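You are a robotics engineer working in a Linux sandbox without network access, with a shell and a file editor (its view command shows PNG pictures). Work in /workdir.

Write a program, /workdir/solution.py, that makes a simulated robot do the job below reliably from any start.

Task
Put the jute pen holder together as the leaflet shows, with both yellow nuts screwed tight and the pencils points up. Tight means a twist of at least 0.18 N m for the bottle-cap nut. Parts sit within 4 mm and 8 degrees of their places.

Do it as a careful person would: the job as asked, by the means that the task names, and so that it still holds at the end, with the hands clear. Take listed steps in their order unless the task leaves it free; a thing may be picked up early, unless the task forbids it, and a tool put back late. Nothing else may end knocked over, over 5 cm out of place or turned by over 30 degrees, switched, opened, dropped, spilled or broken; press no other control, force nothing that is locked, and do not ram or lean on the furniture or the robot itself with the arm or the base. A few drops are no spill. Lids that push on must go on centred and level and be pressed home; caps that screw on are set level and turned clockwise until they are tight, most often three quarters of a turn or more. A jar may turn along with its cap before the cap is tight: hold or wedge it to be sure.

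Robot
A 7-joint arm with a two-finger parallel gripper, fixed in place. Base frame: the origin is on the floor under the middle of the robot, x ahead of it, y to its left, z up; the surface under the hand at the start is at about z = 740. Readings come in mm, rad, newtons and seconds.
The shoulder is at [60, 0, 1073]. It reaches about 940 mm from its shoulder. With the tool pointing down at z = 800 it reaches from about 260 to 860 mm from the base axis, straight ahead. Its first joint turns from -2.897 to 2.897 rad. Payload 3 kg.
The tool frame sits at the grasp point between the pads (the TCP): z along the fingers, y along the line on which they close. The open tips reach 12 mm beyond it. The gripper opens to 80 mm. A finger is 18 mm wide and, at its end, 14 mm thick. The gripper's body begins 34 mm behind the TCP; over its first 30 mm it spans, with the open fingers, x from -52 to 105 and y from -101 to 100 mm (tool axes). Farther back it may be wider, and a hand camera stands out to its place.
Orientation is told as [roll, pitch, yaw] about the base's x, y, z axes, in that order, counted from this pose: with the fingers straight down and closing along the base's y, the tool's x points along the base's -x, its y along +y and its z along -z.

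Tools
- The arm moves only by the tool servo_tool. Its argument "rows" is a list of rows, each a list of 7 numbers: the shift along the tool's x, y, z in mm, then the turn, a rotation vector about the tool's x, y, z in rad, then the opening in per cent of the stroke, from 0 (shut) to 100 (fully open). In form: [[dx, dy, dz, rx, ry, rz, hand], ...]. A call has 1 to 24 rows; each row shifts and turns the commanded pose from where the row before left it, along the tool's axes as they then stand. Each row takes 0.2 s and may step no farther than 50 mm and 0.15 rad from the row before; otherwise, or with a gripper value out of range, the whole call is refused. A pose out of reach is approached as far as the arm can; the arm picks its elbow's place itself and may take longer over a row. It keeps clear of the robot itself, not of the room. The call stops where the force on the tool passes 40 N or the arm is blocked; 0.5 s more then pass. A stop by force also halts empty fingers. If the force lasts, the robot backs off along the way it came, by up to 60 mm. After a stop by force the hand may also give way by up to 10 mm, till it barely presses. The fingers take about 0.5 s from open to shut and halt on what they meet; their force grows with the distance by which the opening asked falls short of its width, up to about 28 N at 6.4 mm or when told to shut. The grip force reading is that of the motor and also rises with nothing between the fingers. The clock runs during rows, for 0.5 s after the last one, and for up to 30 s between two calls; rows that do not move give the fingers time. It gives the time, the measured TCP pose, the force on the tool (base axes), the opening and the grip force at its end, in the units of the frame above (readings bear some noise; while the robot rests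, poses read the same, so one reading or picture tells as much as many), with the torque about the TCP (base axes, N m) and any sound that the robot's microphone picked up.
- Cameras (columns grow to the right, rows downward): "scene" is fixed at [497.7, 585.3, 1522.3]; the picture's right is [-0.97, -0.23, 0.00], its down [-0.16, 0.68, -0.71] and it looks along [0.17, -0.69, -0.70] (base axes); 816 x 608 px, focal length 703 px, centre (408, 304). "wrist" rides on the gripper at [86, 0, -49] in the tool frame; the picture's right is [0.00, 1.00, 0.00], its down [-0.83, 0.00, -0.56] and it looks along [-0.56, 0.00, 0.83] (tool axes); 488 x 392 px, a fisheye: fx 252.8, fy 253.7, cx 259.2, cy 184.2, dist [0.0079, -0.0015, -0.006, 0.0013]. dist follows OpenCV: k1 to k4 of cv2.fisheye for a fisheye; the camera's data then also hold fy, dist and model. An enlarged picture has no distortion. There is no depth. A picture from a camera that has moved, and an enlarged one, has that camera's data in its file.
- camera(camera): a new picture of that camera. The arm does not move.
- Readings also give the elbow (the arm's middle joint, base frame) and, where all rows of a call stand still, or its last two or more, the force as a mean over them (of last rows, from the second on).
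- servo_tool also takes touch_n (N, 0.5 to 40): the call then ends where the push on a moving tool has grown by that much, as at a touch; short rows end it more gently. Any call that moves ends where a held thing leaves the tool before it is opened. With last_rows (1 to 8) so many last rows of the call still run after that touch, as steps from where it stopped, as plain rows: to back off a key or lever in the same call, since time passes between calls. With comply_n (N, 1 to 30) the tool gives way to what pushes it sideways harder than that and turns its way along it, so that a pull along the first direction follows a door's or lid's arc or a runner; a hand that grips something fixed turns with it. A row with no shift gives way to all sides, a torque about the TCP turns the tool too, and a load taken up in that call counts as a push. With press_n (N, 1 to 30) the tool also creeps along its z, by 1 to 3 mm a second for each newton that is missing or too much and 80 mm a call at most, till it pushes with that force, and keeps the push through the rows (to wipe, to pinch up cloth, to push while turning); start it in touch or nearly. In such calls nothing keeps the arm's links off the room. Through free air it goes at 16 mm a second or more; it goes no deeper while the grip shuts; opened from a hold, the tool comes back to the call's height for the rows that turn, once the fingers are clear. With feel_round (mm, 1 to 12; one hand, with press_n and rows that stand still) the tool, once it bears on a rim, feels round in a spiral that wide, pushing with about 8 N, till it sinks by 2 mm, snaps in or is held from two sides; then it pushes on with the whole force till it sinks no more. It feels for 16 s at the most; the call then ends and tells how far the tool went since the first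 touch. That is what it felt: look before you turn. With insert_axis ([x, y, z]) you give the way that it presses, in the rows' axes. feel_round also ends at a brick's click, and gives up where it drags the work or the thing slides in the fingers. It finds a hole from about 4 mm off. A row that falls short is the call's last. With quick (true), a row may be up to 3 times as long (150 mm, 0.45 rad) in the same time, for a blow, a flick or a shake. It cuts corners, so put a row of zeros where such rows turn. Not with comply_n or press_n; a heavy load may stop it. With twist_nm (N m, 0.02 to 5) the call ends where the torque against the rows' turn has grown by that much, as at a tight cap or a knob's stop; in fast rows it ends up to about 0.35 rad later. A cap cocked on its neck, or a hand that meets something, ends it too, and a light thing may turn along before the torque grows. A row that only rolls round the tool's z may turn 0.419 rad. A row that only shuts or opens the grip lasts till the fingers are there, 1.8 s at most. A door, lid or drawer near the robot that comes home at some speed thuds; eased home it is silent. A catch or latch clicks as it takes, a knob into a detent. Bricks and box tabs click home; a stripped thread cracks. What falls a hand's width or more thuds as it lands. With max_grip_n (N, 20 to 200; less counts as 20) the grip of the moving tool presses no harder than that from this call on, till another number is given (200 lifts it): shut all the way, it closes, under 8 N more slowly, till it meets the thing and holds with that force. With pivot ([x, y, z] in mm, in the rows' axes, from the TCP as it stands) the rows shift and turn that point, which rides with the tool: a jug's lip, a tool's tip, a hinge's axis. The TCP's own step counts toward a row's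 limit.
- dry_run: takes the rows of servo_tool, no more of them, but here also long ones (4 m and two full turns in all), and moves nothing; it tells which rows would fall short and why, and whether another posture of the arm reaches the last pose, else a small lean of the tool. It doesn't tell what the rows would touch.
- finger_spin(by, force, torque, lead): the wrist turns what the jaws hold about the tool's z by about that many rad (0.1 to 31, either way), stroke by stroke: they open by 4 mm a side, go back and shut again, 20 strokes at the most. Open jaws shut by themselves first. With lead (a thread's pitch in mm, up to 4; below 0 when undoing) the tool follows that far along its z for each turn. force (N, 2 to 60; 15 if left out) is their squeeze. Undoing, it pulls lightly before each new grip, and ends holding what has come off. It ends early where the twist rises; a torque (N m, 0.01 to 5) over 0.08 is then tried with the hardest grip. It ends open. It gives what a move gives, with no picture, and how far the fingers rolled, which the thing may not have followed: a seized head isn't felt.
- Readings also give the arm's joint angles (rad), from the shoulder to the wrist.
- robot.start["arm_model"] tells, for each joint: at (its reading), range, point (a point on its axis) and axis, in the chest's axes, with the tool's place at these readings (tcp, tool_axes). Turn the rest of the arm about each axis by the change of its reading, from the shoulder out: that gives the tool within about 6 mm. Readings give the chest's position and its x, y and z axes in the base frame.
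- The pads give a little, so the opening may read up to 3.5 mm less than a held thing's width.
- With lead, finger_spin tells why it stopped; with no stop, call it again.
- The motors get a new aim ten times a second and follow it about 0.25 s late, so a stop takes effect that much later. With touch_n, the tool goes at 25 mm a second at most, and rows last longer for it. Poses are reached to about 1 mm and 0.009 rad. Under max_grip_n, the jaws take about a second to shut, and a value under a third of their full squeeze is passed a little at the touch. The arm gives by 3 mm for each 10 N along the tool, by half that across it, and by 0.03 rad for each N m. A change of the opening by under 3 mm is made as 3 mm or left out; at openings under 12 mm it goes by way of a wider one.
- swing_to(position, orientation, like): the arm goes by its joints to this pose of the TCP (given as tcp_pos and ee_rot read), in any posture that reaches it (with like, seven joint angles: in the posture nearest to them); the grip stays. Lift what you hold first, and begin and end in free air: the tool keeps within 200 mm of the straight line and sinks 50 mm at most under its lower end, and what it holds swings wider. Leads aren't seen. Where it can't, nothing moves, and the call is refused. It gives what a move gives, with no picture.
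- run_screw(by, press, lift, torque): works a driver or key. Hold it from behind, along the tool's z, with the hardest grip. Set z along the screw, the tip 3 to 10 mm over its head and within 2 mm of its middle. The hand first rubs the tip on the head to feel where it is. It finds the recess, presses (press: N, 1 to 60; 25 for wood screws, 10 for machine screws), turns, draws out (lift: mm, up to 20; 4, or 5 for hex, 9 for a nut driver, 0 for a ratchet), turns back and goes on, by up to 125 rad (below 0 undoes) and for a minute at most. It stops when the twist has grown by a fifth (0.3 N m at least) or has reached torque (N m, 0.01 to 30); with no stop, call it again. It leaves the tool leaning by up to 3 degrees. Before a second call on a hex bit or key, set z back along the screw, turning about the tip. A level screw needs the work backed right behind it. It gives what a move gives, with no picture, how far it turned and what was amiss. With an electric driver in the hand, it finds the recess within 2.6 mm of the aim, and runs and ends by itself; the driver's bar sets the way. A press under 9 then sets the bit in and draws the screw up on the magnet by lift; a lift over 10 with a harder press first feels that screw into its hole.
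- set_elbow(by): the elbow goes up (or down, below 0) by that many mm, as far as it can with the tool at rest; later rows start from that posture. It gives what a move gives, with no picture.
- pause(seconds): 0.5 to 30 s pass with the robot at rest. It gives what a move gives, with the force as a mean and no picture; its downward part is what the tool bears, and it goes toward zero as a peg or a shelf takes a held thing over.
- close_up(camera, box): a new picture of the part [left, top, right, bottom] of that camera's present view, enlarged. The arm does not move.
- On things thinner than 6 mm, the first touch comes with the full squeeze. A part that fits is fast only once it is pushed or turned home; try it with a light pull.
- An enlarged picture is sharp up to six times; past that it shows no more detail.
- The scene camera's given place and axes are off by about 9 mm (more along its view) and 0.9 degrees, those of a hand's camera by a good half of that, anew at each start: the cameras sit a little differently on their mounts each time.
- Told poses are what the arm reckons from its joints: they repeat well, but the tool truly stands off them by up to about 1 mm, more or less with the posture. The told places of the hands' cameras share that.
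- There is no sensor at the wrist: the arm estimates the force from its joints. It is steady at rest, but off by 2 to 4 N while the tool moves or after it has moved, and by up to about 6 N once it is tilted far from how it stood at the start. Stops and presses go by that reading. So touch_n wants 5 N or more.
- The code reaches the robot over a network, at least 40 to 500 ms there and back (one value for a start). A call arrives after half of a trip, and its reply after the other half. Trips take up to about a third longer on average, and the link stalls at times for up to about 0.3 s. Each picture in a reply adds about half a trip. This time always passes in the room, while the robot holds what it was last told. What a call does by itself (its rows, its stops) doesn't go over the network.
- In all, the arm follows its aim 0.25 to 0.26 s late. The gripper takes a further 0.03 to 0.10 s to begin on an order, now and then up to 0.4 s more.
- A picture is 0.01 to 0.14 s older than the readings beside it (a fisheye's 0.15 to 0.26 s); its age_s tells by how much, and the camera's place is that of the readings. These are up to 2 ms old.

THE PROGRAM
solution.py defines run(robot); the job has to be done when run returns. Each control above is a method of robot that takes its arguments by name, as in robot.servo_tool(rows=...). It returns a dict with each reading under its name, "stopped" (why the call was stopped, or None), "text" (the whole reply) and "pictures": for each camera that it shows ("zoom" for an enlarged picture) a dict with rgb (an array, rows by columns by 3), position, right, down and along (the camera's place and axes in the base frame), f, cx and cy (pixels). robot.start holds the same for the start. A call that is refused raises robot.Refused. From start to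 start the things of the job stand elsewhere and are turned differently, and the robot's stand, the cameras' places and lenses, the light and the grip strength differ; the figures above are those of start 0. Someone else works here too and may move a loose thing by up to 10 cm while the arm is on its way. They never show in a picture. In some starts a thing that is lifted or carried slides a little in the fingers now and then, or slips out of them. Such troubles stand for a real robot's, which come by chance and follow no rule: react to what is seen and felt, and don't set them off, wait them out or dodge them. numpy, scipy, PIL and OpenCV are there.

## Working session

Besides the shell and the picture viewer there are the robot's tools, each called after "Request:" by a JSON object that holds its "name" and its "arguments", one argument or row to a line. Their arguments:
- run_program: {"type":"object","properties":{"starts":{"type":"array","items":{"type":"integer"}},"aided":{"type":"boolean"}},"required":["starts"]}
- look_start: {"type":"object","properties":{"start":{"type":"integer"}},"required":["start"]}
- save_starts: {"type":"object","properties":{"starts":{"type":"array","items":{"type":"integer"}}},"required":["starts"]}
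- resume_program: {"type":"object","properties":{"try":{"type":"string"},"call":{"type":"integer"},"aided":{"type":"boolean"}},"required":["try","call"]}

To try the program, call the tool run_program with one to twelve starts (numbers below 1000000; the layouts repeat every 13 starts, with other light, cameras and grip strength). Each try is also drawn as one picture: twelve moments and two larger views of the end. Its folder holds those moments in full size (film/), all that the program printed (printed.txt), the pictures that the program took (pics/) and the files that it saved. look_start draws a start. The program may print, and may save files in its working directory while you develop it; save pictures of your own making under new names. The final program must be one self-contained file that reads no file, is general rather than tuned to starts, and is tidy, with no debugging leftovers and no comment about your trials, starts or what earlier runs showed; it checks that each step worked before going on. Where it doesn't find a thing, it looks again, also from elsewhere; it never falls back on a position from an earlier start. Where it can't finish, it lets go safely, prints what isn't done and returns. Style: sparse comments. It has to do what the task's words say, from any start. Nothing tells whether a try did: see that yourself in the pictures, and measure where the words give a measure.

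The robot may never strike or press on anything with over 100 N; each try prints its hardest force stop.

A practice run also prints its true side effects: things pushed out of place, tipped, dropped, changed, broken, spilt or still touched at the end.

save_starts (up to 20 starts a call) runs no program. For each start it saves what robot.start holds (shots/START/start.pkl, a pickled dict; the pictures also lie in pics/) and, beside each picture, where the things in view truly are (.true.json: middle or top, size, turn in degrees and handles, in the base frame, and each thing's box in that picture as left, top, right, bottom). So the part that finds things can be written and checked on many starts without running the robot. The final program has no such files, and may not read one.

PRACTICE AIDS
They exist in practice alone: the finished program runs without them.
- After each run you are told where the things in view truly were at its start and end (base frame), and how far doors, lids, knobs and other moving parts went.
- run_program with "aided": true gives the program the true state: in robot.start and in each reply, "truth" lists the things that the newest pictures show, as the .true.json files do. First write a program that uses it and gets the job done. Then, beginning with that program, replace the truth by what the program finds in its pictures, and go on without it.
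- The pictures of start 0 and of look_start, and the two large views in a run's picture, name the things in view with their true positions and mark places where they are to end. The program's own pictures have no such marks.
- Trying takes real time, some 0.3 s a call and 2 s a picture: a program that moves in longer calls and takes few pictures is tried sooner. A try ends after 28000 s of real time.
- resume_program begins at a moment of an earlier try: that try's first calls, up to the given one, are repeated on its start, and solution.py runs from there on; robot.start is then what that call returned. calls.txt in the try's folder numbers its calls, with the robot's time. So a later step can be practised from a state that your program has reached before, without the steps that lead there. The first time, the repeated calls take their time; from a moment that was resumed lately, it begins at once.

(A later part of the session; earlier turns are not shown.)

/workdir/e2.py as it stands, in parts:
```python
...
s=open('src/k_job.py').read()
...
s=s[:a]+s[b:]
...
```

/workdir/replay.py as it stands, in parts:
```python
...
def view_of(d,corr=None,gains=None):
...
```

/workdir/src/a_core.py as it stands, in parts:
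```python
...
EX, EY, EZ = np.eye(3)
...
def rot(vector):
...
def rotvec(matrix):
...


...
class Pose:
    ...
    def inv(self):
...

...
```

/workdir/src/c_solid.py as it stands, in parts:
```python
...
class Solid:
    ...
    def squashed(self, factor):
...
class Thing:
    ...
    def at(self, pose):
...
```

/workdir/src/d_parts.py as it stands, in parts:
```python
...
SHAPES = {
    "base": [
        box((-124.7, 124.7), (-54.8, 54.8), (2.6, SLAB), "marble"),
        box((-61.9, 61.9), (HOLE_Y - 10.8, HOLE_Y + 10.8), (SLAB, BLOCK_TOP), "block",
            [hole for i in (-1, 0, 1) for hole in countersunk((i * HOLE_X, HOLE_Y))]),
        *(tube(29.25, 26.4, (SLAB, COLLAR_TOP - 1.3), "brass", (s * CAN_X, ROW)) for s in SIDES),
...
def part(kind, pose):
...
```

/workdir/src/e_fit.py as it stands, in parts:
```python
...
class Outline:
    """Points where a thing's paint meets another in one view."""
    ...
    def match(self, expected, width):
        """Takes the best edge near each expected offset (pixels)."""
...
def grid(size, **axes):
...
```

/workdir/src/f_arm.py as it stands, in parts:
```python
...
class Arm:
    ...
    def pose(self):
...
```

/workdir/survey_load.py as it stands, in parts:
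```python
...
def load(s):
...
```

```bash
cd /workdir && cat > t_fb.py <<'E'
exec(open('/workdir/replay.py').read())
def others_of(os_): return [Thing(k,SHAPES[k],Pose(p,R)) for k,p,R in os_ if k in SHAPES]
for d in sorted(sum((glob.glob('runs/'+t+'*') for t in sys.argv[1:]),[])):
    try: V,F=pickle.load(open(d+'/fits.pkl','rb'))
    except Exception: continue
    calls=sorted({f[0] for f in F if tuple(f[4])==(5,0.6,5,0.03,0.1,0.03)})
    for c in calls:
        call,kind,(p,R),(fp,fR),sigma,others,a,k=[f for f in F if f[0]==c][0]
        v=view_of(V[call]); th=part(kind,Pose(p,R)); pads=Pose(fp,fR); oth=others_of(others)
        if kind.endswith('can'): th.solids=[s.squashed(min(1,(v.width+.3)/50)) for s in th.solids]
        def show(tag,seen,sh):
            dd=pads.inv()*seen.pose*th.pose.inv()*pads
            n=len(Outline(v,v.camera,seen,[v.hand,*oth],1.0).uv)
            return f'{tag} {sh:.2f} n{n} x{dd.p[0]:.0f} z{dd.p[2]:.0f} r{np.degrees(rotvec(dd.R))[1]:.0f}'
        out=[show('first',*match(th,[v],pads,sigma,oth,*a,**k))]
        for sunk, turn in ((0, 0), (20, 0), (0, 0.35), (0, -0.35), (0, 0.7), (0, -0.7)):
            guess = th.at(pads * Pose(-EZ * sunk, rot(EY * turn)) * pads.inv() * th.pose)
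            out.append(show('',*match(guess, [v], pads, (5, 0.6, 5, 0.03, 0.1, 0.03), oth, grid(6, i0=(14, 1.4), i2=(14, 1.4), i4=(0.18, 0.02)), step=1.0)))
        print(d[5:],call,kind,' |'.join(out),flush=True)
E
OMP_NUM_THREADS=1 timeout 560 python t_fb.py 023 024 026
```

```text
023_start52 70 short can first 0.81 n281 x0 z0 r-0 | 0.84 n254 x2 z-1 r2 | 0.39 n407 x1 z-25 r-3 | 0.84 n244 x3 z-1 r3 | 0.31 n410 x-1 z-2 r-14 | 0.43 n242 x10 z-12 r43 | 0.29 n281 x5 z-9 r-41
023_start52 72 short can first 0.81 n284 x0 z0 r-0 | 0.92 n249 x2 z-1 r1 | 0.45 n367 x1 z-26 r-2 | 0.90 n251 x3 z-1 r3 | 0.62 n325 x-3 z-1 r-6 | 0.39 n245 x9 z-9 r40 | 0.29 n276 x4 z-8 r-42
023_start52 76 short can first 0.84 n202 x0 z-0 r-0 | 0.90 n226 x-0 z0 r-1 | 0.55 n304 x0 z-25 r-4 | 0.71 n165 x3 z-3 r9 | 0.57 n283 x-2 z-1 r-7 | 0.29 n199 x7 z-5 r41 | 0.33 n250 x3 z-9 r-34
023_start52 125 reel first 0.83 n207 x-0 z-0 r0 | 0.80 n210 x-0 z0 r1 | 0.55 n211 x3 z-2 r-2 | 0.81 n210 x-0 z0 r1 | 0.60 n189 x-3 z1 r-8 | 0.16 n219 x1 z1 r42 | 0.29 n143 x5 z8 r-37
023_start52 177 yoke first 0.73 n695 x1 z-0 r-0 | 0.73 n695 x1 z-0 r-0 | 0.73 n695 x1 z-0 r-0 | 0.10 n458 x-1 z-4 r15 | 0.18 n396 x-4 z-2 r-13 | 0.08 n664 x-1 z-4 r47 | 0.22 n184 x2 z13 r-42
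023_start52 179 yoke first 0.77 n659 x-0 z0 r0 | 0.77 n659 x-0 z0 r0 | 0.78 n660 x-0 z0 r0 | 0.28 n299 x-2 z-4 r12 | 0.21 n433 x-2 z3 r-8 | 0.05 n472 x-1 z0 r48 | 0.21 n180 x0 z13 r-41
023_start52 183 yoke first 0.74 n603 x-0 z0 r0 | 0.74 n603 x-0 z0 r0 | 0.74 n601 x-0 z0 r0 | 0.27 n278 x1 z-4 r13 | 0.33 n240 x0 z8 r-20 | 0.07 n422 x-1 z-2 r47 | 0.17 n187 x10 z3 r-32
023_start52 185 yoke first 0.72 n450 x0 z0 r0 | 0.71 n450 x0 z0 r0 | 0.20 n413 x7 z-5 r-5 | 0.11 n291 x2 z-2 r8 | 0.34 n228 x2 z8 r-21 | 0.09 n237 x0 z1 r39 | 0.12 n176 x-0 z3 r-41
023_start52 189 yoke first 0.82 n387 x-0 z-0 r-0 | 0.82 n387 x-0 z-0 r-0 | 0.21 n280 x6 z-5 r-4 | 0.22 n114 x2 z-3 r11 | 0.30 n222 x2 z7 r-21 | 0.08 n258 x-1 z1 r41 | 0.13 n193 x10 z3 r-31
023_start52 190 yoke first 0.81 n388 x-0 z0 r0 | 0.82 n388 x-0 z0 r0 | 0.20 n271 x6 z-5 r-4 | 0.16 n137 x1 z-3 r13 | 0.07 n344 x5 z-1 r-9 | 0.10 n226 x-0 z1 r40 | 0.10 n195 x11 z3 r-33
023_start52 194 yoke first 0.68 n219 x-0 z-0 r-0 | 0.58 n220 x-2 z0 r-0 | 0.11 n179 x2 z-11 r-8 | 0.21 n169 x-1 z-2 r9 | 0.10 n240 x-2 z-4 r-12 | 0.03 n191 x-0 z-2 r39 | 0.09 n147 x-4 z-9 r-37
023_start52 371 red bangle first 0.83 n320 x0 z0 r0 | 0.82 n321 x0 z0 r0 | 0.82 n321 x0 z0 r0 | 0.82 n321 x0 z0 r0 | 0.82 n321 x0 z0 r0 | 0.09 n192 x6 z9 r44 | 0.21 n332 x-4 z-10 r-35
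023_start52 373 red bangle first 0.75 n308 x0 z-0 r-0 | 0.74 n310 x0 z-0 r-0 | 0.66 n322 x-1 z-0 r-2 | 0.45 n322 x2 z1 r5 | 0.76 n310 x0 z-0 r-1 | 0.16 n183 x2 z-2 r35 | 0.13 n242 x-0 z-12 r-38
023_start52 377 red bangle first 0.68 n232 x0 z0 r-0 | 0.71 n229 x0 z-0 r-0 | 0.08 n179 x5 z-12 r-4 | 0.28 n187 x-2 z-0 r11 | 0.19 n153 x2 z-4 r-17 | 0.22 n148 x1 z-1 r38 | 0.18 n205 x-6 z-10 r-37
023_start52 398 green bangle first 0.76 n326 x-0 z-0 r-0 | 0.83 n327 x-0 z0 r-1 | 0.60 n328 x2 z-3 r-4 | 0.82 n325 x-0 z0 r-1 | 0.83 n327 x-0 z-0 r-1 | 0.23 n181 x3 z0 r35 | 0.17 n332 x2 z-8 r-37
023_start52 400 green bangle first 0.57 n296 x-0 z0 r-0 | 0.69 n307 x-0 z-0 r-1 | 0.39 n308 x7 z-8 r-8 | 0.44 n319 x5 z-1 r6 | 0.69 n308 x-0 z-0 r-1 | 0.22 n201 x1 z-1 r41 | 0.21 n244 x-1 z-12 r-38
023_start52 404 green bangle first 0.52 n228 x-0 z0 r-0 | 0.56 n231 x1 z-1 r-0 | 0.08 n96 x3 z-19 r-1 | 0.15 n221 x-1 z2 r11 | 0.22 n198 x1 z-3 r-15 | 0.25 n139 x2 z-1 r40 | 0.31 n152 x1 z-12 r-37
023_start52 425 green bangle first 0.79 n319 x-0 z0 r-0 | 0.81 n322 x0 z-0 r-0 | 0.80 n322 x0 z-0 r-1 | 0.81 n322 x-0 z-0 r-0 | 0.80 n322 x0 z-0 r-1 | 0.09 n188 x6 z8 r47 | 0.15 n341 x1 z-13 r-36
023_start52 427 green bangle first 0.75 n308 x-0 z-0 r-0 | 0.80 n310 x-0 z-0 r-0 | 0.80 n310 x-0 z-0 r-0 | 0.79 n310 x-0 z-0 r-0 | 0.81 n310 x-0 z-0 r-0 | 0.08 n173 x6 z8 r46 | 0.21 n281 x-5 z-11 r-37
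023_start52 431 green bangle first 0.69 n229 x-0 z-0 r-0 | 0.75 n228 x0 z-0 r-1 | 0.06 n144 x6 z-12 r-7 | 0.32 n219 x-0 z-2 r8 | 0.33 n211 x-1 z-5 r-12 | 0.20 n146 x3 z1 r39 | 0.26 n182 x-4 z-12 r-38
023_start52 452 red bangle first 0.65 n277 x0 z-1 r0 | 0.68 n285 x0 z-0 r-1 | 0.55 n286 x5 z-3 r-1 | 0.22 n203 x2 z-0 r23 | 0.56 n284 x1 z-1 r-2 | 0.35 n324 x2 z-7 r44 | 0.08 n296 x-2 z-13 r-33
023_start52 454 red bangle first 0.61 n271 x0 z1 r-0 | 0.70 n280 x0 z0 r-1 | 0.13 n265 x4 z-16 r4 | 0.20 n211 x2 z0 r24 | 0.61 n283 x2 z-0 r-2 | 0.30 n299 x2 z-6 r44 | 0.11 n286 x0 z-12 r-30
023_start52 458 red bangle first 0.57 n231 x0 z0 r-0 | 0.71 n234 x0 z-0 r-1 | 0.35 n236 x2 z-3 r5 | 0.31 n185 x2 z-2 r26 | 0.69 n236 x3 z-2 r-3 | 0.58 n205 x0 z-5 r34 | 0.08 n141 x-0 z-12 r-36
023_start52 513 blue divider first 0.73 n173 x-0 z-0 r0 | 0.74 n171 x-0 z1 r-0 | 0.34 n183 x6 z-16 r3 | 0.29 n178 x-1 z-1 r19 | 0.70 n97 x2 z-2 r-20 | 0.19 n224 x-1 z-1 r40 | 0.24 n164 x-5 z0 r-28
023_start52 515 blue divider first 0.62 n170 x-0 z0 r0 | 0.62 n171 x-0 z1 r-0 | 0.30 n184 x6 z-14 r3 | 0.23 n174 x-1 z-0 r20 | 0.72 n97 x2 z-2 r-20 | 0.19 n203 x-1 z-0 r40 | 0.24 n148 x-8 z-1 r-31
023_start52 519 blue divider first 0.46 n160 x-0 z0 r0 | 0.47 n160 x-0 z1 r-0 | 0.26 n150 x6 z-16 r3 | 0.34 n113 x-1 z-1 r20 | 0.74 n98 x2 z-2 r-20 | 0.21 n194 x-1 z-0 r40 | 0.02 n177 x-4 z-1 r-40
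023_start52 541 red pencil first 0.82 n144 x0 z0 r-0 | 0.81 n188 x3 z-3 r-4 | 0.58 n234 x5 z-20 r-5 | 0.62 n183 x4 z-2 r18 | 0.83 n180 x-2 z-1 r-15 | 0.55 n174 x5 z-4 r35 | 0.76 n188 x-6 z-3 r-33
023_start52 543 red pencil first 0.85 n124 x-0 z-1 r0 | 0.87 n124 x-2 z0 r-0 | 0.65 n143 x-2 z-20 r0 | 0.59 n162 x2 z2 r18 | 0.56 n143 x1 z-2 r-17 | 0.51 n163 x4 z-3 r38 | 0.45 n158 x-0 z-1 r-38
023_start52 547 red pencil first 0.82 n122 x-0 z-0 r0 | 0.85 n122 x-2 z0 r1 | 0.87 n123 x-3 z-20 r1 | 0.59 n140 x2 z-1 r17 | 0.65 n138 x-6 z-2 r-16 | 0.50 n157 x2 z-1 r39 | 0.46 n123 x0 z-1 r-38
023_start52 600 blue pencil first 0.84 n186 x-0 z-0 r0 | 0.84 n189 x-1 z-0 r-1 | 0.56 n246 x-1 z-20 r-0 | 0.75 n202 x5 z1 r11 | 0.80 n192 x-5 z-1 r-10 | 0.46 n176 x5 z-4 r38 | 0.49 n183 x-0 z-3 r-37
023_start52 602 blue pencil first 0.82 n165 x-0 z-0 r0 | 0.84 n169 x-1 z0 r-0 | 0.66 n195 x-1 z-20 r0 | 0.81 n170 x4 z1 r10 | 0.61 n176 x-5 z-2 r-16 | 0.49 n171 x5 z-3 r38 | 0.49 n161 x-0 z-1 r-39
023_start52 606 blue pencil first 0.84 n129 x-0 z0 r0 | 0.86 n130 x-1 z-0 r-1 | 0.86 n131 x-1 z-20 r-1 | 0.68 n138 x4 z-1 r15 | 0.80 n144 x-5 z-1 r-11 | 0.41 n180 x5 z-3 r38 | 0.42 n146 x0 z-1 r-39
023_start53 153 reel first 0.84 n191 x-0 z0 r0 | 0.83 n194 x-1 z0 r-1 | 0.69 n212 x3 z-2 r6 | 0.46 n186 x-2 z-0 r12 | 0.35 n216 x-1 z0 r-16 | 0.41 n162 x4 z-3 r38 | 0.29 n192 x-2 z-3 r-38
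023_start53 159 reel first 0.82 n174 x-0 z0 r0 | 0.81 n175 x-1 z0 r-1 | 0.12 n117 x-7 z-35 r2 | 0.55 n190 x2 z-2 r11 | 0.81 n174 x-1 z0 r-1 | 0.38 n172 x5 z-5 r35 | 0.21 n164 x-1 z-3 r-39
023_start53 180 yoke first 0.70 n675 x1 z0 r0 | 0.70 n675 x1 z0 r0 | 0.70 n675 x1 z0 r0 | 0.08 n470 x-2 z-4 r13 | 0.20 n461 x-7 z-1 r-11 | 0.08 n621 x-1 z-3 r51 | 0.21 n195 x3 z13 r-38
023_start53 182 yoke first 0.72 n674 x0 z0 r0 | 0.72 n674 x0 z0 r0 | 0.73 n674 x0 z0 r0 | 0.29 n288 x-3 z-3 r11 | 0.14 n461 x-4 z-3 r-12 | 0.05 n463 x3 z2 r41 | 0.22 n194 x3 z12 r-38
023_start53 186 yoke first 0.74 n596 x0 z0 r0 | 0.64 n582 x-3 z0 r0 | 0.20 n580 x4 z-3 r-3 | 0.29 n275 x-2 z-4 r11 | 0.30 n254 x1 z8 r-19 | 0.06 n340 x2 z2 r40 | 0.20 n212 x10 z3 r-27
023_start53 188 yoke first 0.74 n414 x-0 z0 r0 | 0.74 n414 x-0 z0 r0 | 0.31 n390 x6 z-3 r-4 | 0.13 n270 x-3 z-2 r9 | 0.27 n253 x2 z7 r-20 | 0.06 n250 x1 z1 r38 | 0.09 n177 x0 z2 r-41
023_start53 192 yoke first 0.79 n375 x-0 z0 r-0 | 0.79 n375 x-0 z0 r-0 | 0.60 n374 x-3 z-0 r-0 | 0.25 n166 x-3 z-2 r9 | 0.05 n446 x-0 z1 r-9 | 0.09 n197 x1 z2 r35 | 0.16 n210 x10 z3 r-26
023_start53 193 yoke first 0.81 n375 x-0 z0 r0 | 0.81 n375 x-0 z0 r0 | 0.17 n327 x-3 z-1 r2 | 0.30 n138 x-3 z-2 r10 | 0.10 n457 x0 z2 r-7 | 0.08 n202 x1 z2 r35 | 0.08 n186 x-1 z2 r-42
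023_start53 197 yoke first 0.67 n206 x0 z-0 r-0 | 0.55 n207 x-3 z-0 r-0 | 0.04 n185 x3 z-14 r-8 | 0.27 n139 x-3 z-3 r10 | 0.02 n236 x-0 z-3 r-18 | 0.01 n219 x-1 z-1 r43 | 0.08 n152 x-4 z-9 r-37
023_start53 378 red bangle first 0.75 n322 x-0 z-0 r-0 | 0.77 n323 x-0 z0 r-0 | 0.76 n323 x-0 z0 r-0 | 0.39 n317 x3 z3 r9 | 0.77 n323 x-0 z0 r-0 | 0.08 n119 x1 z-2 r41 | 0.14 n345 x3 z-13 r-33
023_start53 380 red bangle first 0.72 n314 x-0 z0 r-0 | 0.77 n312 x-0 z0 r-0 | 0.76 n313 x-0 z-0 r-1 | 0.41 n300 x3 z3 r9 | 0.78 n315 x-0 z-0 r-1 | 0.13 n189 x2 z-1 r36 | 0.11 n317 x1 z-10 r-33
023_start53 384 red bangle first 0.71 n231 x-0 z-0 r-0 | 0.74 n230 x0 z-0 r-1 | 0.11 n112 x6 z-13 r-5 | 0.25 n229 x-3 z1 r10 | 0.75 n230 x0 z-1 r-1 | 0.15 n147 x2 z-0 r38 | 0.17 n192 x-5 z-11 r-36
023_start53 405 green bangle first 0.78 n311 x-0 z0 r-0 | 0.82 n316 x0 z-0 r-1 | 0.83 n318 x0 z-0 r-1 | 0.82 n312 x-0 z-0 r-1 | 0.82 n319 x0 z-0 r-1 | 0.08 n188 x6 z8 r44 | 0.14 n336 x2 z-11 r-35
023_start53 407 green bangle first 0.67 n314 x-0 z-0 r-0 | 0.67 n314 x-0 z-0 r-0 | 0.37 n323 x7 z-7 r-4 | 0.50 n317 x7 z-2 r4 | 0.66 n314 x-0 z-0 r-0 | 0.10 n151 x7 z4 r40 | 0.15 n275 x-4 z-10 r-36
023_start53 411 green bangle first 0.53 n230 x-0 z-0 r-0 | 0.56 n228 x1 z-1 r-0 | 0.08 n105 x5 z-18 r-2 | 0.09 n199 x-2 z1 r15 | 0.12 n182 x0 z-6 r-16 | 0.11 n165 x1 z-0 r39 | 0.20 n185 x-5 z-11 r-37
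023_start53 433 green bangle first 0.79 n324 x-0 z-0 r-0 | 0.83 n324 x-0 z-0 r-1 | 0.84 n324 x-0 z-0 r-1 | 0.84 n325 x-0 z-0 r-0 | 0.83 n324 x-0 z-0 r-1 | 0.10 n166 x6 z4 r41 | 0.16 n329 x-4 z-11 r-37
023_start53 435 green bangle first 0.73 n312 x-0 z0 r-0 | 0.80 n312 x-0 z0 r-0 | 0.80 n313 x-0 z0 r-0 | 0.56 n312 x1 z-0 r1 | 0.80 n312 x-0 z0 r-0 | 0.13 n179 x5 z6 r47 | 0.20 n276 x-5 z-11 r-38
023_start53 439 green bangle first 0.69 n235 x0 z-1 r0 | 0.72 n234 x-0 z-0 r-1 | 0.11 n159 x5 z-11 r-4 | 0.31 n216 x-2 z0 r7 | 0.22 n144 x1 z-5 r-18 | 0.09 n192 x-4 z-7 r35 | 0.20 n186 x-5 z-10 r-37
023_start53 460 red bangle first 0.66 n311 x-0 z0 r-0 | 0.73 n314 x0 z-1 r-1 | 0.60 n315 x2 z-2 r-2 | 0.36 n303 x3 z2 r9 | 0.71 n314 x1 z-1 r-1 | 0.07 n188 x6 z8 r45 | 0.21 n340 x2 z-13 r-33
023_start53 462 red bangle first 0.52 n306 x-0 z-0 r-0 | 0.53 n307 x0 z-0 r-1 | 0.31 n323 x8 z-9 r-7 | 0.35 n308 x4 z2 r9 | 0.55 n302 x0 z-1 r-2 | 0.15 n104 x0 z-0 r40 | 0.20 n303 x3 z-10 r-34
023_start53 466 red bangle first 0.50 n210 x-0 z0 r-0 | 0.52 n208 x0 z-0 r1 | 0.09 n143 x6 z-13 r-4 | 0.23 n210 x-2 z1 r14 | 0.14 n191 x-0 z-5 r-17 | 0.30 n165 x1 z-1 r39 | 0.23 n160 x-1 z-11 r-38
023_start53 516 blue divider first 0.80 n225 x0 z-0 r-0 | 0.81 n225 x0 z-0 r0 | 0.81 n225 x0 z-0 r0 | 0.40 n224 x4 z-5 r13 | 0.82 n225 x0 z-0 r-0 | 0.21 n226 x-0 z-1 r39 | 0.44 n72 x2 z2 r-40
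023_start53 520 blue divider first 0.84 n208 x0 z0 r0 | 0.82 n206 x0 z-0 r0 | 0.50 n221 x6 z-7 r3 | 0.44 n212 x4 z-5 r12 | 0.78 n208 x-0 z0 r-1 | 0.21 n202 x0 z-1 r39 | 0.39 n108 x2 z1 r-40
023_start53 522 blue divider first 0.62 n185 x0 z0 r-0 | 0.66 n185 x0 z0 r-0 | 0.50 n193 x4 z-5 r2 | 0.39 n160 x4 z-5 r16 | 0.38 n210 x-4 z5 r-11 | 0.26 n168 x-0 z-0 r40 | 0.43 n99 x2 z1 r-40
023_start53 526 blue divider first 0.55 n149 x-0 z-0 r-0 | 0.58 n147 x-0 z0 r-0 | 0.33 n148 x9 z-10 r1 | 0.50 n104 x3 z-4 r19 | 0.45 n166 x-4 z5 r-11 | 0.40 n115 x-0 z-0 r40 | 0.43 n109 x2 z1 r-40
023_start53 549 red pencil first 0.84 n172 x-0 z-1 r0 | 0.85 n167 x-2 z0 r0 | 0.64 n200 x-2 z-20 r1 | 0.74 n177 x3 z-0 r9 | 0.76 n173 x-5 z1 r-6 | 0.46 n174 x4 z-3 r39 | 0.43 n177 x0 z-1 r-38
023_start53 553 red pencil first 0.80 n147 x-0 z-0 r0 | 0.80 n143 x-3 z0 r0 | 0.71 n162 x-3 z-20 r0 | 0.61 n185 x4 z-0 r14 | 0.77 n151 x-6 z-1 r-6 | 0.42 n178 x4 z-3 r38 | 0.43 n176 x0 z-1 r-38
023_start53 607 blue pencil first 0.76 n129 x-0 z0 r-0 | 0.78 n130 x-1 z0 r-1 | 0.77 n132 x-0 z-20 r-1 | 0.50 n159 x5 z-1 r17 | 0.67 n144 x-5 z-1 r-12 | 0.31 n181 x0 z-0 r40 | 0.36 n140 x-1 z-2 r-38
023_start54 126 reel first 0.73 n214 x-0 z-0 r-0 | 0.72 n213 x-0 z-0 r-0 | 0.18 n196 x6 z-10 r-2 | 0.45 n214 x4 z-2 r14 | 0.74 n213 x-0 z-0 r-1 | 0.33 n200 x6 z-5 r35 | 0.23 n194 x2 z-3 r-40
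023_start54 128 reel first 0.69 n202 x-0 z-0 r-0 | 0.71 n202 x-0 z-0 r-0 | 0.11 n192 x0 z-15 r0 | 0.44 n210 x3 z-2 r12 | 0.23 n213 x1 z-2 r-21 | 0.30 n174 x8 z-4 r41 | 0.25 n191 x1 z-4 r-35
023_start54 132 reel first 0.69 n215 x-0 z0 r-0 | 0.71 n214 x-0 z0 r-0 | 0.22 n120 x-2 z-31 r-3 | 0.48 n212 x3 z-2 r12 | 0.31 n216 x2 z-2 r-20 | 0.32 n184 x1 z-5 r37 | 0.25 n178 x3 z-2 r-36
023_start54 149 reel first 0.72 n178 x-0 z2 r0 | 0.73 n180 x0 z1 r3 | 0.28 n152 x-1 z-28 r-0 | 0.44 n214 x3 z-1 r14 | 0.57 n165 x-4 z3 r-6 | 0.28 n185 x9 z-2 r33 | 0.20 n191 x-3 z-4 r-37
023_start54 154 reel first 0.75 n178 x-0 z-0 r0 | 0.75 n179 x0 z-0 r2 | 0.13 n132 x-1 z-32 r0 | 0.49 n189 x2 z-2 r11 | 0.53 n186 x-3 z1 r-7 | 0.27 n182 x8 z-3 r32 | 0.18 n187 x-1 z-5 r-37
023_start54 202 yoke first 0.69 n505 x1 z0 r0 | 0.69 n504 x1 z0 r0 | 0.10 n663 x1 z-25 r-7 | 0.04 n199 x1 z0 r20 | 0.26 n205 x2 z6 r-13 | 0.12 n539 x0 z-2 r38 | 0.08 n175 x-1 z-2 r-38
023_start54 204 yoke first 0.71 n488 x0 z-0 r0 | 0.70 n488 x0 z-0 r-0 | 0.06 n634 x-1 z-26 r-2 | 0.38 n457 x-6 z-12 r29 | 0.05 n673 x-1 z-7 r-10 | 0.08 n583 x1 z1 r40 | 0.03 n320 x-1 z-3 r-40
023_start54 208 yoke first 0.62 n454 x0 z0 r0 | 0.62 n454 x0 z0 r0 | 0.33 n439 x0 z-2 r-1 | 0.13 n215 x1 z5 r5 | 0.02 n615 x-2 z-9 r-8 | 0.07 n417 x-1 z2 r39 | 0.02 n258 x0 z-4 r-37
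023_start54 210 yoke first 0.55 n317 x0 z0 r0 | 0.49 n313 x-4 z0 r0 | 0.07 n295 x-1 z-26 r-2 | 0.07 n142 x-0 z0 r20 | 0.12 n483 x2 z4 r-10 | 0.09 n375 x-1 z-4 r35 | 0.04 n325 x0 z-5 r-37
023_start54 214 yoke first 0.64 n228 x-0 z0 r-0 | 0.64 n228 x-0 z0 r-0 | 0.13 n141 x1 z-8 r7 | 0.05 n304 x-9 z-15 r31 | 0.08 n496 x1 z5 r-12 | 0.15 n354 x-3 z-6 r35 | 0.03 n301 x0 z-5 r-31
023_start54 215 yoke first 0.65 n228 x-0 z0 r0 | 0.53 n216 x-4 z0 r0 | 0.13 n109 x2 z-9 r8 | 0.12 n302 x-9 z-16 r32 | 0.08 n493 x1 z5 r-12 | 0.24 n374 x-7 z-6 r32 | 0.01 n428 x0 z-5 r-30
023_start54 219 yoke first 0.58 n143 x-1 z0 r-0 | 0.59 n150 x-3 z0 r-1 | 0.03 n215 x-3 z-24 r3 | 0.09 n144 x-3 z-6 r15 | 0.14 n251 x1 z4 r-11 | 0.15 n219 x-1 z4 r43 | 0.07 n209 x-2 z-11 r-35
023_start55 123 reel first 0.84 n214 x0 z0 r0 | 0.79 n215 x0 z0 r1 | 0.80 n215 x0 z0 r1 | 0.79 n215 x0 z0 r1 | 0.73 n208 x-1 z0 r-3 | 0.23 n231 x1 z-0 r39 | 0.37 n118 x8 z2 r-38
023_start55 125 reel first 0.79 n209 x-0 z-0 r0 | 0.79 n210 x0 z-0 r1 | 0.80 n210 x0 z-0 r1 | 0.79 n209 x0 z-0 r1 | 0.73 n204 x-1 z0 r-2 | 0.22 n223 x2 z-1 r43 | 0.23 n127 x7 z5 r-38
023_start55 129 reel first 0.79 n214 x-0 z-0 r0 | 0.80 n213 x0 z0 r1 | 0.80 n213 x0 z0 r1 | 0.80 n213 x0 z0 r1 | 0.61 n203 x-2 z1 r-5 | 0.16 n216 x1 z2 r40 | 0.19 n119 x1 z2 r-40
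023_start55 150 reel first 0.76 n212 x0 z0 r-0 | 0.80 n208 x1 z0 r2 | 0.42 n196 x5 z-3 r-2 | 0.62 n218 x3 z-1 r10 | 0.61 n201 x-3 z2 r-9 | 0.28 n216 x2 z-1 r40 | 0.33 n114 x7 z2 r-38
023_start55 152 reel first 0.82 n200 x-0 z0 r0 | 0.83 n200 x0 z-0 r1 | 0.59 n207 x4 z-4 r4 | 0.84 n199 x0 z-0 r2 | 0.77 n206 x-0 z0 r-1 | 0.21 n190 x3 z-2 r40 | 0.41 n116 x7 z3 r-38
023_start55 156 reel first 0.80 n200 x-0 z0 r0 | 0.80 n199 x0 z-0 r1 | 0.80 n200 x0 z-0 r1 | 0.73 n202 x1 z-0 r6 | 0.78 n197 x-0 z0 r-1 | 0.22 n194 x2 z-1 r43 | 0.37 n112 x7 z2 r-38
023_start55 177 yoke first 0.81 n445 x0 z0 r-0 | 0.81 n445 x0 z0 r-0 | 0.80 n445 x0 z0 r-0 | 0.04 n317 x0 z-3 r22 | 0.32 n385 x1 z-1 r-3 | 0.03 n530 x1 z-1 r50 | 0.30 n199 x-2 z11 r-40
< truncated lines 80-321 >
...8 x3 z1 r7 | 0.80 n310 x-0 z-0 r-1 | 0.24 n181 x3 z-4 r32 | 0.11 n263 x0 z-12 r-37
023_start63 380 red bangle first 0.77 n228 x-0 z0 r-0 | 0.77 n224 x-0 z-0 r-1 | 0.25 n136 x5 z-10 r-6 | 0.50 n215 x-0 z-2 r5 | 0.78 n224 x-0 z-0 r-1 | 0.28 n155 x3 z-4 r37 | 0.14 n179 x-3 z-11 r-35
023_start63 401 green bangle first 0.83 n303 x-0 z1 r-0 | 0.87 n301 x-0 z0 r-1 | 0.50 n329 x6 z-2 r1 | 0.86 n302 x-0 z1 r-1 | 0.87 n302 x0 z0 r-1 | 0.09 n245 x-0 z-2 r37 | 0.21 n330 x0 z-9 r-35
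023_start63 403 green bangle first 0.79 n306 x-0 z0 r-0 | 0.82 n302 x0 z-0 r-1 | 0.82 n302 x0 z-0 r-1 | 0.83 n302 x0 z-0 r-1 | 0.82 n302 x0 z-0 r-1 | 0.15 n203 x3 z-1 r36 | 0.16 n270 x-0 z-13 r-37
023_start63 407 green bangle first 0.74 n208 x0 z-0 r-0 | 0.74 n205 x0 z-1 r-1 | 0.09 n145 x5 z-13 r-6 | 0.24 n218 x-1 z1 r12 | 0.31 n173 x0 z-4 r-17 | 0.16 n197 x2 z-3 r35 | 0.19 n159 x-4 z-10 r-38
023_start63 432 green bangle first 0.79 n319 x-0 z0 r-0 | 0.82 n320 x-0 z0 r-1 | 0.81 n319 x-0 z0 r-1 | 0.81 n321 x-0 z0 r-1 | 0.80 n319 x-0 z0 r-1 | 0.11 n175 x3 z0 r43 | 0.11 n338 x2 z-12 r-36
023_start63 434 green bangle first 0.77 n308 x-0 z-0 r-0 | 0.77 n303 x-0 z0 r-0 | 0.77 n304 x-0 z0 r-0 | 0.54 n315 x1 z0 r1 | 0.77 n304 x-0 z0 r-0 | 0.11 n159 x2 z-1 r43 | 0.16 n274 x-3 z-13 r-36
023_start63 438 green bangle first 0.74 n207 x-0 z0 r-0 | 0.76 n213 x0 z-0 r-1 | 0.07 n162 x5 z-12 r-4 | 0.41 n211 x0 z-2 r6 | 0.18 n207 x-1 z-5 r-17 | 0.12 n158 x1 z-2 r39 | 0.16 n177 x-2 z-11 r-36
023_start63 459 red bangle first 0.78 n312 x-0 z0 r-0 | 0.82 n314 x-0 z0 r-0 | 0.35 n321 x5 z-5 r-5 | 0.45 n316 x6 z0 r6 | 0.85 n315 x0 z-0 r-1 | 0.19 n140 x4 z-1 r44 | 0.17 n341 x1 z-12 r-36
023_start63 461 red bangle first 0.69 n308 x-0 z-0 r-0 | 0.65 n306 x0 z-0 r-1 | 0.33 n321 x6 z-6 r-4 | 0.42 n305 x4 z2 r8 | 0.65 n294 x0 z-1 r-1 | 0.13 n184 x2 z-2 r35 | 0.21 n307 x3 z-10 r-33
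023_start63 465 red bangle first 0.67 n204 x-0 z0 r-0 | 0.72 n214 x0 z-0 r-1 | 0.42 n118 x9 z-8 r-6 | 0.29 n160 x-1 z-2 r16 | 0.18 n144 x1 z-3 r-17 | 0.19 n144 x2 z-1 r38 | 0.16 n138 x-4 z-10 r-37
023_start63 513 blue divider first 0.85 n231 x0 z-0 r-0 | 0.90 n231 x0 z-0 r-0 | 0.90 n231 x0 z-0 r-0 | 0.39 n235 x5 z-5 r14 | 0.88 n231 x0 z-0 r-0 | 0.21 n216 x-0 z-0 r40 | 0.00 n205 x-3 z1 r-30
023_start63 519 blue divider first 0.83 n210 x0 z0 r-0 | 0.84 n208 x-0 z0 r-0 | 0.57 n194 x3 z-3 r2 | 0.37 n203 x4 z-5 r15 | 0.49 n183 x-2 z2 r-7 | 0.23 n194 x2 z-2 r39 | 0.07 n188 x-4 z-2 r-32
023_start63 521 blue divider first 0.69 n173 x0 z0 r-0 | 0.70 n174 x0 z0 r-0 | 0.40 n207 x5 z-5 r3 | 0.41 n150 x4 z-4 r16 | 0.51 n178 x-3 z3 r-8 | 0.22 n174 x0 z-0 r40 | 0.10 n193 x-4 z0 r-31
023_start63 525 blue divider first 0.58 n144 x-0 z0 r-0 | 0.59 n145 x-0 z0 r-0 | 0.39 n156 x8 z-7 r1 | 0.56 n93 x3 z-3 r19 | 0.42 n146 x-4 z4 r-12 | 0.36 n119 x0 z0 r41 | 0.10 n154 x-3 z1 r-30
023_start63 550 red pencil first 0.80 n229 x0 z0 r0 | 0.82 n229 x-0 z2 r2 | 0.56 n228 x0 z-20 r3 | 0.67 n212 x4 z0 r9 | 0.57 n208 x-1 z-2 r-14 | 0.38 n170 x-2 z0 r38 | 0.27 n182 x-3 z-2 r-38
023_start63 583 yellow pencil first 0.78 n216 x0 z0 r-0 | 0.81 n206 x2 z-1 r-2 | 0.52 n212 x2 z-20 r-3 | 0.75 n197 x4 z3 r11 | 0.67 n148 x-2 z-1 r-15 | 0.47 n173 x-2 z0 r32 | 0.57 n152 x-6 z-3 r-33
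023_start63 585 yellow pencil first 0.69 n125 x-0 z0 r0 | 0.92 n135 x5 z1 r8 | 0.53 n151 x-1 z-20 r-1 | 0.90 n136 x5 z1 r10 | 0.59 n138 x-7 z-0 r-13 | 0.38 n155 x-2 z2 r34 | 0.22 n104 x0 z-1 r-38
023_start63 610 yellow pencil first 0.83 n156 x0 z1 r-0 | 0.85 n148 x1 z-0 r-1 | 0.67 n162 x1 z-17 r-1 | 0.57 n176 x-4 z2 r10 | 0.54 n116 x-4 z-3 r-16 | 0.30 n141 x2 z-1 r38 | 0.35 n111 x-0 z-0 r-39
023_start63 615 yellow pencil first 0.85 n164 x-0 z0 r-0 | 0.86 n158 x-0 z-0 r-0 | 0.68 n178 x0 z-17 r-0 | 0.49 n180 x-5 z2 r15 | 0.67 n152 x-6 z-1 r-12 | 0.32 n149 x2 z-1 r40 | 0.41 n143 x0 z-1 r-39
023_start63 624 yellow pencil first 0.75 n87 x-0 z0 r0 | 0.76 n86 x-1 z0 r0 | 0.75 n87 x-0 z-18 r-0 | 0.47 n120 x4 z0 r13 | 0.45 n102 x-2 z-0 r-19 | 0.15 n111 x0 z0 r39 | 0.22 n92 x0 z-0 r-39
023_start63 637 yellow pencil first 0.79 n204 x0 z-0 r-0 | 0.91 n216 x1 z5 r-4 | 0.60 n212 x4 z-19 r-2 | 0.61 n189 x-1 z2 r13 | 0.93 n220 x1 z2 r-7 | 0.44 n137 x-3 z1 r37 | 0.43 n186 x-1 z-1 r-38
023_start63 639 yellow pencil first 0.81 n143 x-0 z-1 r0 | 0.87 n139 x-2 z-1 r3 | 0.80 n154 x-3 z-19 r3 | 0.87 n139 x-2 z-1 r5 | 0.45 n130 x-3 z-2 r-16 | 0.38 n133 x1 z0 r38 | 0.47 n133 x0 z-0 r-39
023_start63 643 yellow pencil first 0.77 n100 x-0 z0 r0 | 0.79 n96 x-2 z0 r1 | 0.79 n97 x-3 z-20 r1 | 0.50 n133 x4 z-1 r17 | 0.39 n106 x-3 z-1 r-18 | 0.25 n151 x0 z1 r34 | 0.44 n102 x1 z-0 r-39
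023_start63 670 blue pencil first 0.77 n195 x0 z0 r-0 | 0.78 n213 x5 z1 r9 | 0.55 n225 x1 z-21 r4 | 0.74 n210 x5 z-0 r11 | 0.68 n183 x-4 z-0 r-15 | 0.55 n180 x-1 z0 r34 | 0.51 n178 x-1 z-2 r-38
023_start63 672 blue pencil first 0.84 n170 x-0 z-0 r0 | 0.95 n176 x5 z1 r8 | 0.63 n201 x-1 z-20 r3 | 0.89 n182 x5 z0 r10 | 0.63 n175 x-4 z-1 r-15 | 0.55 n195 x-3 z3 r34 | 0.48 n160 x1 z-1 r-38
023_start64 119 reel first 0.79 n207 x-0 z-0 r0 | 0.72 n212 x-0 z0 r1 | 0.45 n203 x5 z-3 r-3 | 0.51 n221 x1 z-0 r9 | 0.46 n192 x-5 z3 r-12 | 0.21 n197 x1 z-0 r40 | 0.16 n119 x2 z3 r-39
023_start64 121 reel first 0.76 n207 x-0 z-0 r0 | 0.81 n212 x-0 z0 r1 | 0.81 n212 x-0 z0 r1 | 0.80 n212 x-0 z0 r1 | 0.61 n200 x-2 z1 r-6 | 0.13 n235 x-1 z3 r38 | 0.27 n122 x0 z3 r-39
023_start64 125 reel first 0.73 n204 x-0 z-0 r0 | 0.78 n208 x-0 z0 r1 | 0.79 n208 x-0 z0 r1 | 0.53 n217 x2 z-1 r10 | 0.62 n197 x-2 z1 r-6 | 0.18 n194 x2 z-1 r41 | 0.37 n107 x7 z3 r-39
023_start64 146 reel first 0.81 n208 x-0 z-0 r0 | 0.80 n214 x-0 z0 r1 | 0.54 n208 x3 z-4 r4 | 0.58 n220 x1 z-1 r7 | 0.54 n193 x-4 z2 r-12 | 0.27 n217 x1 z-1 r41 | 0.41 n115 x7 z3 r-38
023_start64 148 reel first 0.76 n206 x-0 z-0 r-0 | 0.80 n209 x-0 z0 r1 | 0.58 n199 x3 z-4 r4 | 0.67 n209 x1 z-0 r6 | 0.28 n182 x3 z2 r-19 | 0.25 n192 x1 z-1 r42 | 0.35 n111 x6 z3 r-38
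023_start64 152 reel first 0.65 n202 x-0 z0 r-0 | 0.71 n207 x-0 z1 r1 | 0.72 n207 x-0 z1 r1 | 0.48 n201 x2 z-1 r11 | 0.54 n196 x-3 z2 r-7 | 0.16 n244 x2 z-1 r37 | 0.40 n110 x6 z5 r-38
023_start64 173 yoke first 0.84 n467 x0 z-0 r-0 | 0.84 n466 x0 z-0 r-0 | 0.83 n465 x0 z-0 r-0 | 0.04 n328 x-0 z-3 r22 | 0.25 n206 x1 z13 r-25 | 0.01 n507 x-2 z-1 r49 | 0.24 n189 x1 z10 r-41
023_start64 175 yoke first 0.80 n472 x0 z0 r-0 | 0.80 n472 x0 z0 r-0 | 0.80 n473 x0 z0 r-0 | 0.14 n328 x-1 z-2 r20 | 0.11 n264 x-5 z-2 r-17 | 0.04 n188 x1 z2 r37 | 0.25 n185 x2 z10 r-37
023_start64 179 yoke first 0.73 n446 x-0 z0 r-0 | 0.73 n446 x-0 z0 r-0 | 0.73 n446 x-0 z0 r-0 | 0.13 n327 x-1 z-2 r20 | 0.18 n291 x-9 z1 r-12 | 0.07 n135 x0 z0 r40 | 0.27 n184 x2 z9 r-40
023_start64 181 yoke first 0.72 n446 x0 z0 r0 | 0.71 n446 x0 z0 r0 | 0.32 n352 x7 z-5 r-4 | 0.13 n437 x6 z0 r8 | 0.12 n326 x4 z-4 r-7 | 0.15 n147 x4 z5 r43 | 0.24 n188 x0 z10 r-41
023_start64 185 yoke first 0.74 n345 x0 z-0 r-0 | 0.73 n347 x0 z-0 r-0 | 0.35 n241 x5 z-4 r-2 | 0.12 n257 x5 z-3 r8 | 0.23 n293 x0 z2 r-8 | 0.14 n138 x4 z6 r42 | 0.22 n179 x1 z10 r-40
023_start64 186 yoke first 0.77 n348 x0 z-0 r-0 | 0.76 n348 x0 z-0 r-0 | 0.73 n348 x-0 z-0 r0 | 0.10 n267 x4 z-2 r8 | 0.20 n303 x0 z2 r-8 | 0.13 n134 x4 z5 r44 | 0.24 n182 x2 z9 r-40
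023_start64 190 yoke first 0.63 n229 x0 z0 r0 | 0.58 n230 x-0 z0 r-0 | 0.08 n185 x4 z-13 r-7 | 0.16 n169 x3 z-2 r8 | 0.25 n179 x0 z5 r-16 | 0.06 n137 x1 z1 r40 | 0.11 n169 x-4 z-8 r-39
023_start64 213 nut first 0.83 n76 x-0 z0 r-0 | 0.84 n78 x0 z-0 r-2 | 0.00 n30 x0 z-20 r-0 | 0.20 n75 x1 z1 r19 | 0.55 n86 x-4 z0 r-16 | 0.03 n84 x1 z-0 r40 | 0.68 n72 x-3 z-2 r-40
023_start64 280 nut first 0.37 n77 x-0 z-2 r0 | 0.69 n78 x-2 z-1 r-2 | 0.28 n91 x4 z-14 r-1 | 0.59 n93 x4 z1 r18 | 0.75 n74 x-7 z1 r-19 | 0.30 n86 x6 z2 r35 | 0.45 n78 x-6 z-5 r-32
023_start64 286 nut first 0.68 n75 x-0 z-0 r-0 | 0.72 n77 x-1 z0 r-3 | 0.21 n97 x3 z-19 r-2 | 0.60 n94 x5 z-1 r16 | 0.75 n74 x-6 z1 r-19 | 0.36 n87 x9 z-0 r36 | 0.65 n82 x-9 z-4 r-37
023_start64 313 nut first 0.77 n79 x-0 z0 r-0 | 0.78 n79 x0 z-0 r-1 | 0.00 n15 x0 z-20 r0 | 0.25 n78 x1 z1 r18 | 0.64 n67 x-1 z-2 r-18 | 0.04 n80 x1 z1 r40 | 0.64 n72 x-4 z-2 r-40
023_start64 390 red bangle first 0.75 n324 x-0 z-0 r-0 | 0.73 n322 x-0 z-0 r-0 | 0.75 n321 x-0 z-0 r-1 | 0.73 n322 x-0 z0 r-0 | 0.74 n321 x-0 z-0 r-1 | 0.07 n189 x6 z8 r47 | 0.15 n330 x-1 z-12 r-37
023_start64 392 red bangle first 0.67 n315 x-0 z0 r-0 | 0.70 n320 x0 z-0 r-1 | 0.73 n319 x0 z-1 r-1 | 0.39 n312 x3 z3 r8 | 0.73 n319 x0 z-1 r-1 | 0.16 n185 x3 z-1 r35 | 0.16 n278 x-3 z-11 r-38
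023_start64 396 red bangle first 0.67 n227 x-0 z-0 r-0 | 0.68 n229 x0 z-1 r-1 | 0.04 n78 x6 z-14 r-6 | 0.25 n204 x-1 z-2 r10 | 0.52 n207 x2 z-3 r-4 | 0.19 n138 x2 z-1 r38 | 0.25 n203 x-5 z-10 r-37
023_start64 417 green bangle first 0.79 n311 x-0 z0 r-0 | 0.80 n311 x0 z-0 r-1 | 0.77 n310 x0 z-1 r-2 | 0.76 n311 x-0 z0 r-0 | 0.79 n308 x0 z-1 r-2 | 0.18 n281 x4 z-2 r36 | 0.26 n328 x-3 z-10 r-42
023_start64 419 green bangle first 0.78 n296 x-0 z-0 r-0 | 0.79 n296 x0 z-0 r-1 | 0.80 n296 x0 z-0 r-1 | 0.79 n297 x0 z-0 r-0 | 0.79 n296 x0 z-0 r-1 | 0.15 n286 x4 z1 r32 | 0.26 n258 x-3 z-12 r-45
023_start64 423 green bangle first 0.71 n205 x-0 z-0 r-0 | 0.70 n206 x-0 z0 r-0 | 0.25 n148 x5 z-10 r-3 | 0.33 n217 x-0 z1 r8 | 0.38 n183 x-1 z-5 r-13 | 0.22 n195 x3 z-3 r35 | 0.31 n174 x-5 z-9 r-40
023_start64 444 green bangle first 0.76 n328 x0 z0 r0 | 0.77 n328 x0 z-0 r-0 | 0.78 n327 x0 z-0 r-0 | 0.74 n330 x0 z0 r0 | 0.77 n327 x0 z-0 r-0 | 0.05 n201 x7 z5 r37 | 0.13 n336 x1 z-12 r-36
023_start64 446 green bangle first 0.68 n313 x0 z0 r-0 | 0.69 n314 x0 z-0 r-0 | 0.74 n314 x0 z-0 r-0 | 0.68 n314 x0 z-0 r-0 | 0.74 n316 x0 z-0 r-0 | 0.09 n109 x8 z6 r37 | 0.20 n280 x-4 z-11 r-37
023_start64 450 green bangle first 0.64 n229 x0 z-0 r0 | 0.67 n231 x0 z-1 r-1 | 0.08 n91 x5 z-13 r-4 | 0.27 n218 x-1 z-1 r9 | 0.32 n210 x-1 z-5 r-11 | 0.17 n155 x1 z-1 r41 | 0.27 n197 x-5 z-11 r-41
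023_start64 471 red bangle first 0.67 n299 x0 z0 r-0 | 0.73 n302 x0 z-1 r-2 | 0.50 n308 x2 z-4 r-6 | 0.46 n322 x4 z-2 r2 | 0.73 n307 x0 z-1 r-2 | 0.11 n196 x8 z5 r37 | 0.21 n326 x-3 z-12 r-36
023_start64 473 red bangle first 0.49 n316 x-0 z0 r-0 | 0.55 n314 x0 z-1 r-2 | 0.26 n305 x7 z-9 r-9 | 0.36 n297 x4 z1 r8 | 0.54 n312 x0 z-1 r-2 | 0.17 n184 x3 z-1 r37 | 0.21 n318 x1 z-9 r-36
023_start64 477 red bangle first 0.60 n218 x-0 z0 r-0 | 0.65 n217 x0 z-1 r-1 | 0.05 n87 x1 z-19 r-0 | 0.24 n225 x-1 z3 r11 | 0.20 n165 x0 z-6 r-15 | 0.25 n143 x2 z-1 r39 | 0.23 n159 x-0 z-12 r-39
023_start64 498 orange divider first 0.84 n154 x-0 z0 r0 | 0.82 n158 x-3 z0 r-0 | 0.61 n148 x-0 z-20 r2 | 0.73 n114 x0 z-3 r18 | 0.81 n170 x-6 z1 r-13 | 0.72 n136 x-0 z-2 r38 | 0.66 n141 x-4 z0 r-38
023_start64 529 blue divider first 0.73 n193 x0 z0 r-0 | 0.78 n187 x0 z0 r-0 | 0.82 n188 x0 z0 r-0 | 0.28 n204 x4 z-5 r17 | 0.89 n189 x0 z0 r-1 | 0.21 n200 x-0 z-0 r40 | 0.19 n179 x-1 z-0 r-44
023_start64 531 blue divider first 0.79 n178 x0 z-0 r-0 | 0.79 n180 x0 z-0 r-0 | 0.10 n191 x6 z-13 r1 | 0.35 n164 x3 z-5 r17 | 0.78 n177 x-0 z0 r-1 | 0.27 n163 x-0 z-1 r40 | 0.41 n76 x2 z2 r-40
023_start64 535 blue divider first 0.64 n182 x0 z-0 r-0 | 0.60 n182 x-0 z0 r-0 | 0.27 n201 x8 z-10 r1 | 0.29 n203 x3 z-5 r16 | 0.40 n205 x-3 z4 r-8 | 0.17 n184 x-1 z-0 r40 | 0.05 n107 x2 z2 r-39
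023_start64 537 blue divider first 0.56 n184 x0 z0 r-0 | 0.58 n185 x0 z-0 r-0 | 0.12 n191 x8 z-13 r-0 | 0.22 n158 x1 z-2 r18 | 0.33 n193 x-2 z4 r-9 | 0.22 n162 x-0 z-0 r40 | 0.39 n76 x3 z2 r-40
023_start64 541 blue divider first 0.45 n115 x0 z0 r-0 | 0.43 n114 x-0 z0 r-0 | 0.26 n134 x9 z-11 r0 | 0.23 n76 x-1 z-0 r20 | 0.21 n134 x-3 z5 r-10 | 0.18 n108 x-1 z-0 r40 | 0.05 n43 x2 z2 r-40
023_start64 565 red pencil first 0.73 n186 x0 z0 r-0 | 0.75 n193 x6 z-2 r-1 | 0.61 n231 x8 z-20 r-4 | 0.47 n208 x2 z-1 r20 | 0.77 n184 x2 z-2 r-16 | 0.47 n174 x-0 z-0 r40 | 0.66 n177 x-2 z0 r-40
023_start64 567 red pencil first 0.72 n163 x0 z-0 r-0 | 0.65 n162 x1 z-1 r-1 | 0.50 n194 x1 z-20 r-1 | 0.58 n179 x6 z-1 r12 | 0.54 n161 x-4 z0 r-19 | 0.40 n171 x2 z-2 r40 | 0.42 n154 x-0 z-1 r-39
023_start64 571 red pencil first 0.77 n122 x-0 z0 r0 | 0.79 n122 x-0 z-0 r0 | 0.77 n123 x-0 z-20 r-1 | 0.68 n136 x5 z-1 r12 | 0.61 n138 x-4 z-1 r-17 | 0.35 n174 x1 z-1 r41 | 0.48 n125 x1 z0 r-40
023_start64 597 yellow pencil first 0.74 n181 x0 z1 r-0 | 0.74 n187 x5 z-2 r-0 | 0.66 n218 x4 z-15 r-4 | 0.72 n208 x8 z-0 r8 | 0.59 n142 x0 z-0 r-18 | 0.41 n177 x1 z-0 r40 | 0.54 n168 x-2 z-2 r-36
023_start64 599 yellow pencil first 0.69 n172 x0 z-1 r-0 | 0.57 n172 x2 z-1 r0 | 0.56 n201 x-2 z-20 r3 | 0.60 n182 x7 z1 r13 | 0.51 n166 x-1 z-2 r-17 | 0.30 n192 x-0 z3 r39 | 0.49 n162 x-2 z-2 r-38
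023_start64 603 yellow pencil first 0.54 n102 x0 z-0 r0 | 0.58 n104 x1 z-0 r0 | 0.53 n102 x1 z-20 r0 | 0.50 n133 x4 z-1 r14 | 0.38 n126 x1 z-0 r-19 | 0.31 n170 x1 z-0 r39 | 0.29 n121 x0 z0 r-40
023_start64 624 blue pencil first 0.70 n174 x0 z0 r-0 | 0.67 n174 x2 z-0 r-0 | 0.49 n229 x2 z-20 r-1 | 0.60 n193 x7 z2 r12 | 0.64 n188 x-4 z-1 r-14 | 0.47 n167 x3 z-2 r38 | 0.42 n178 x-0 z-1 r-39
023_start64 626 blue pencil first 0.61 n171 x0 z-0 r-0 | 0.62 n172 x1 z-1 r1 | 0.48 n202 x1 z-20 r1 | 0.48 n183 x6 z-1 r14 | 0.49 n164 x-4 z-1 r-18 | 0.29 n166 x1 z-1 r41 | 0.33 n162 x-0 z-0 r-39
023_start64 630 blue pencil first 0.65 n118 x-0 z0 r0 | 0.63 n117 x-0 z0 r1 | 0.62 n119 x-0 z-20 r-1 | 0.43 n153 x4 z-1 r17 | 0.56 n134 x-4 z-1 r-17 | 0.28 n179 x1 z-1 r41 | 0.33 n142 x0 z0 r-40
024_start68 301 nut first 0.51 n89 x0 z-0 r-0 | 0.64 n87 x1 z-1 r2 | 0.22 n91 x4 z-3 r-5 | 0.33 n62 x0 z-3 r17 | 0.30 n72 x-3 z-3 r-18 | 0.14 n96 x2 z-8 r37 | 0.27 n59 x-1 z-10 r-38
024_start68 624 blue divider first 0.10 n181 x0 z0 r-0 | 0.20 n171 x-0 z1 r-3 | 0.00 n90 x-0 z-20 r0 | 0.10 n237 x2 z-5 r19 | 0.44 n83 x2 z5 r-18 | 0.10 n238 x0 z-9 r38 | 0.04 n169 x-0 z-1 r-40
024_start68 629 blue divider first 0.17 n85 x0 z0 r0 | 0.14 n113 x-1 z-8 r4 | 0.31 n154 x2 z-6 r-8 | 0.40 n178 x-6 z-3 r15 | 0.33 n158 x-2 z-5 r-7 | 0.23 n236 x-2 z-7 r37 | 0.08 n220 x-0 z1 r-40
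024_start70 150 reel first 0.22 n144 x-0 z-5 r-0 | 0.97 n139 x-3 z6 r-2 | 0.43 n130 x2 z-18 r1 | 0.50 n162 x2 z-5 r9 | 0.93 n106 x1 z5 r-19 | 0.08 n220 x-1 z-2 r39 | 0.95 n114 x2 z6 r-28
024_start70 881 blue divider first 0.31 n185 x0 z0 r-0 | 0.89 n179 x1 z-1 r-4 | 0.42 n206 x9 z-14 r-1 | 0.21 n182 x-1 z-0 r20 | 0.90 n179 x1 z-1 r-4 | 0.20 n185 x-1 z-0 r40 | 0.39 n212 x3 z0 r-39
024_start72 179 reel first 0.13 n104 x-0 z-0 r0 | 0.93 n94 x-3 z-1 r-0 | 0.20 n107 x-0 z-18 r-0 | 0.38 n147 x-3 z-1 r18 | 0.88 n98 x-3 z0 r-15 | 0.19 n176 x-2 z-1 r39 | 0.21 n158 x-4 z4 r-43
024_start72 755 blue divider first 0.21 n176 x-0 z-7 r0 | 0.90 n151 x-2 z-4 r5 | 0.90 n153 x-2 z-4 r5 | 0.89 n151 x-2 z-4 r5 | 0.36 n151 x-5 z3 r-5 | 0.14 n183 x-4 z-2 r40 | 0.18 n162 x-6 z-3 r-33
024_start73 141 short can first 0.36 n338 x0 z-1 r0 | 0.48 n360 x-0 z-13 r3 | 0.86 n400 x1 z-18 r1 | 0.52 n190 x0 z-6 r15 | 0.32 n359 x-1 z-9 r-14 | 0.20 n249 x5 z-3 r38 | 0.23 n296 x3 z-0 r-34
```

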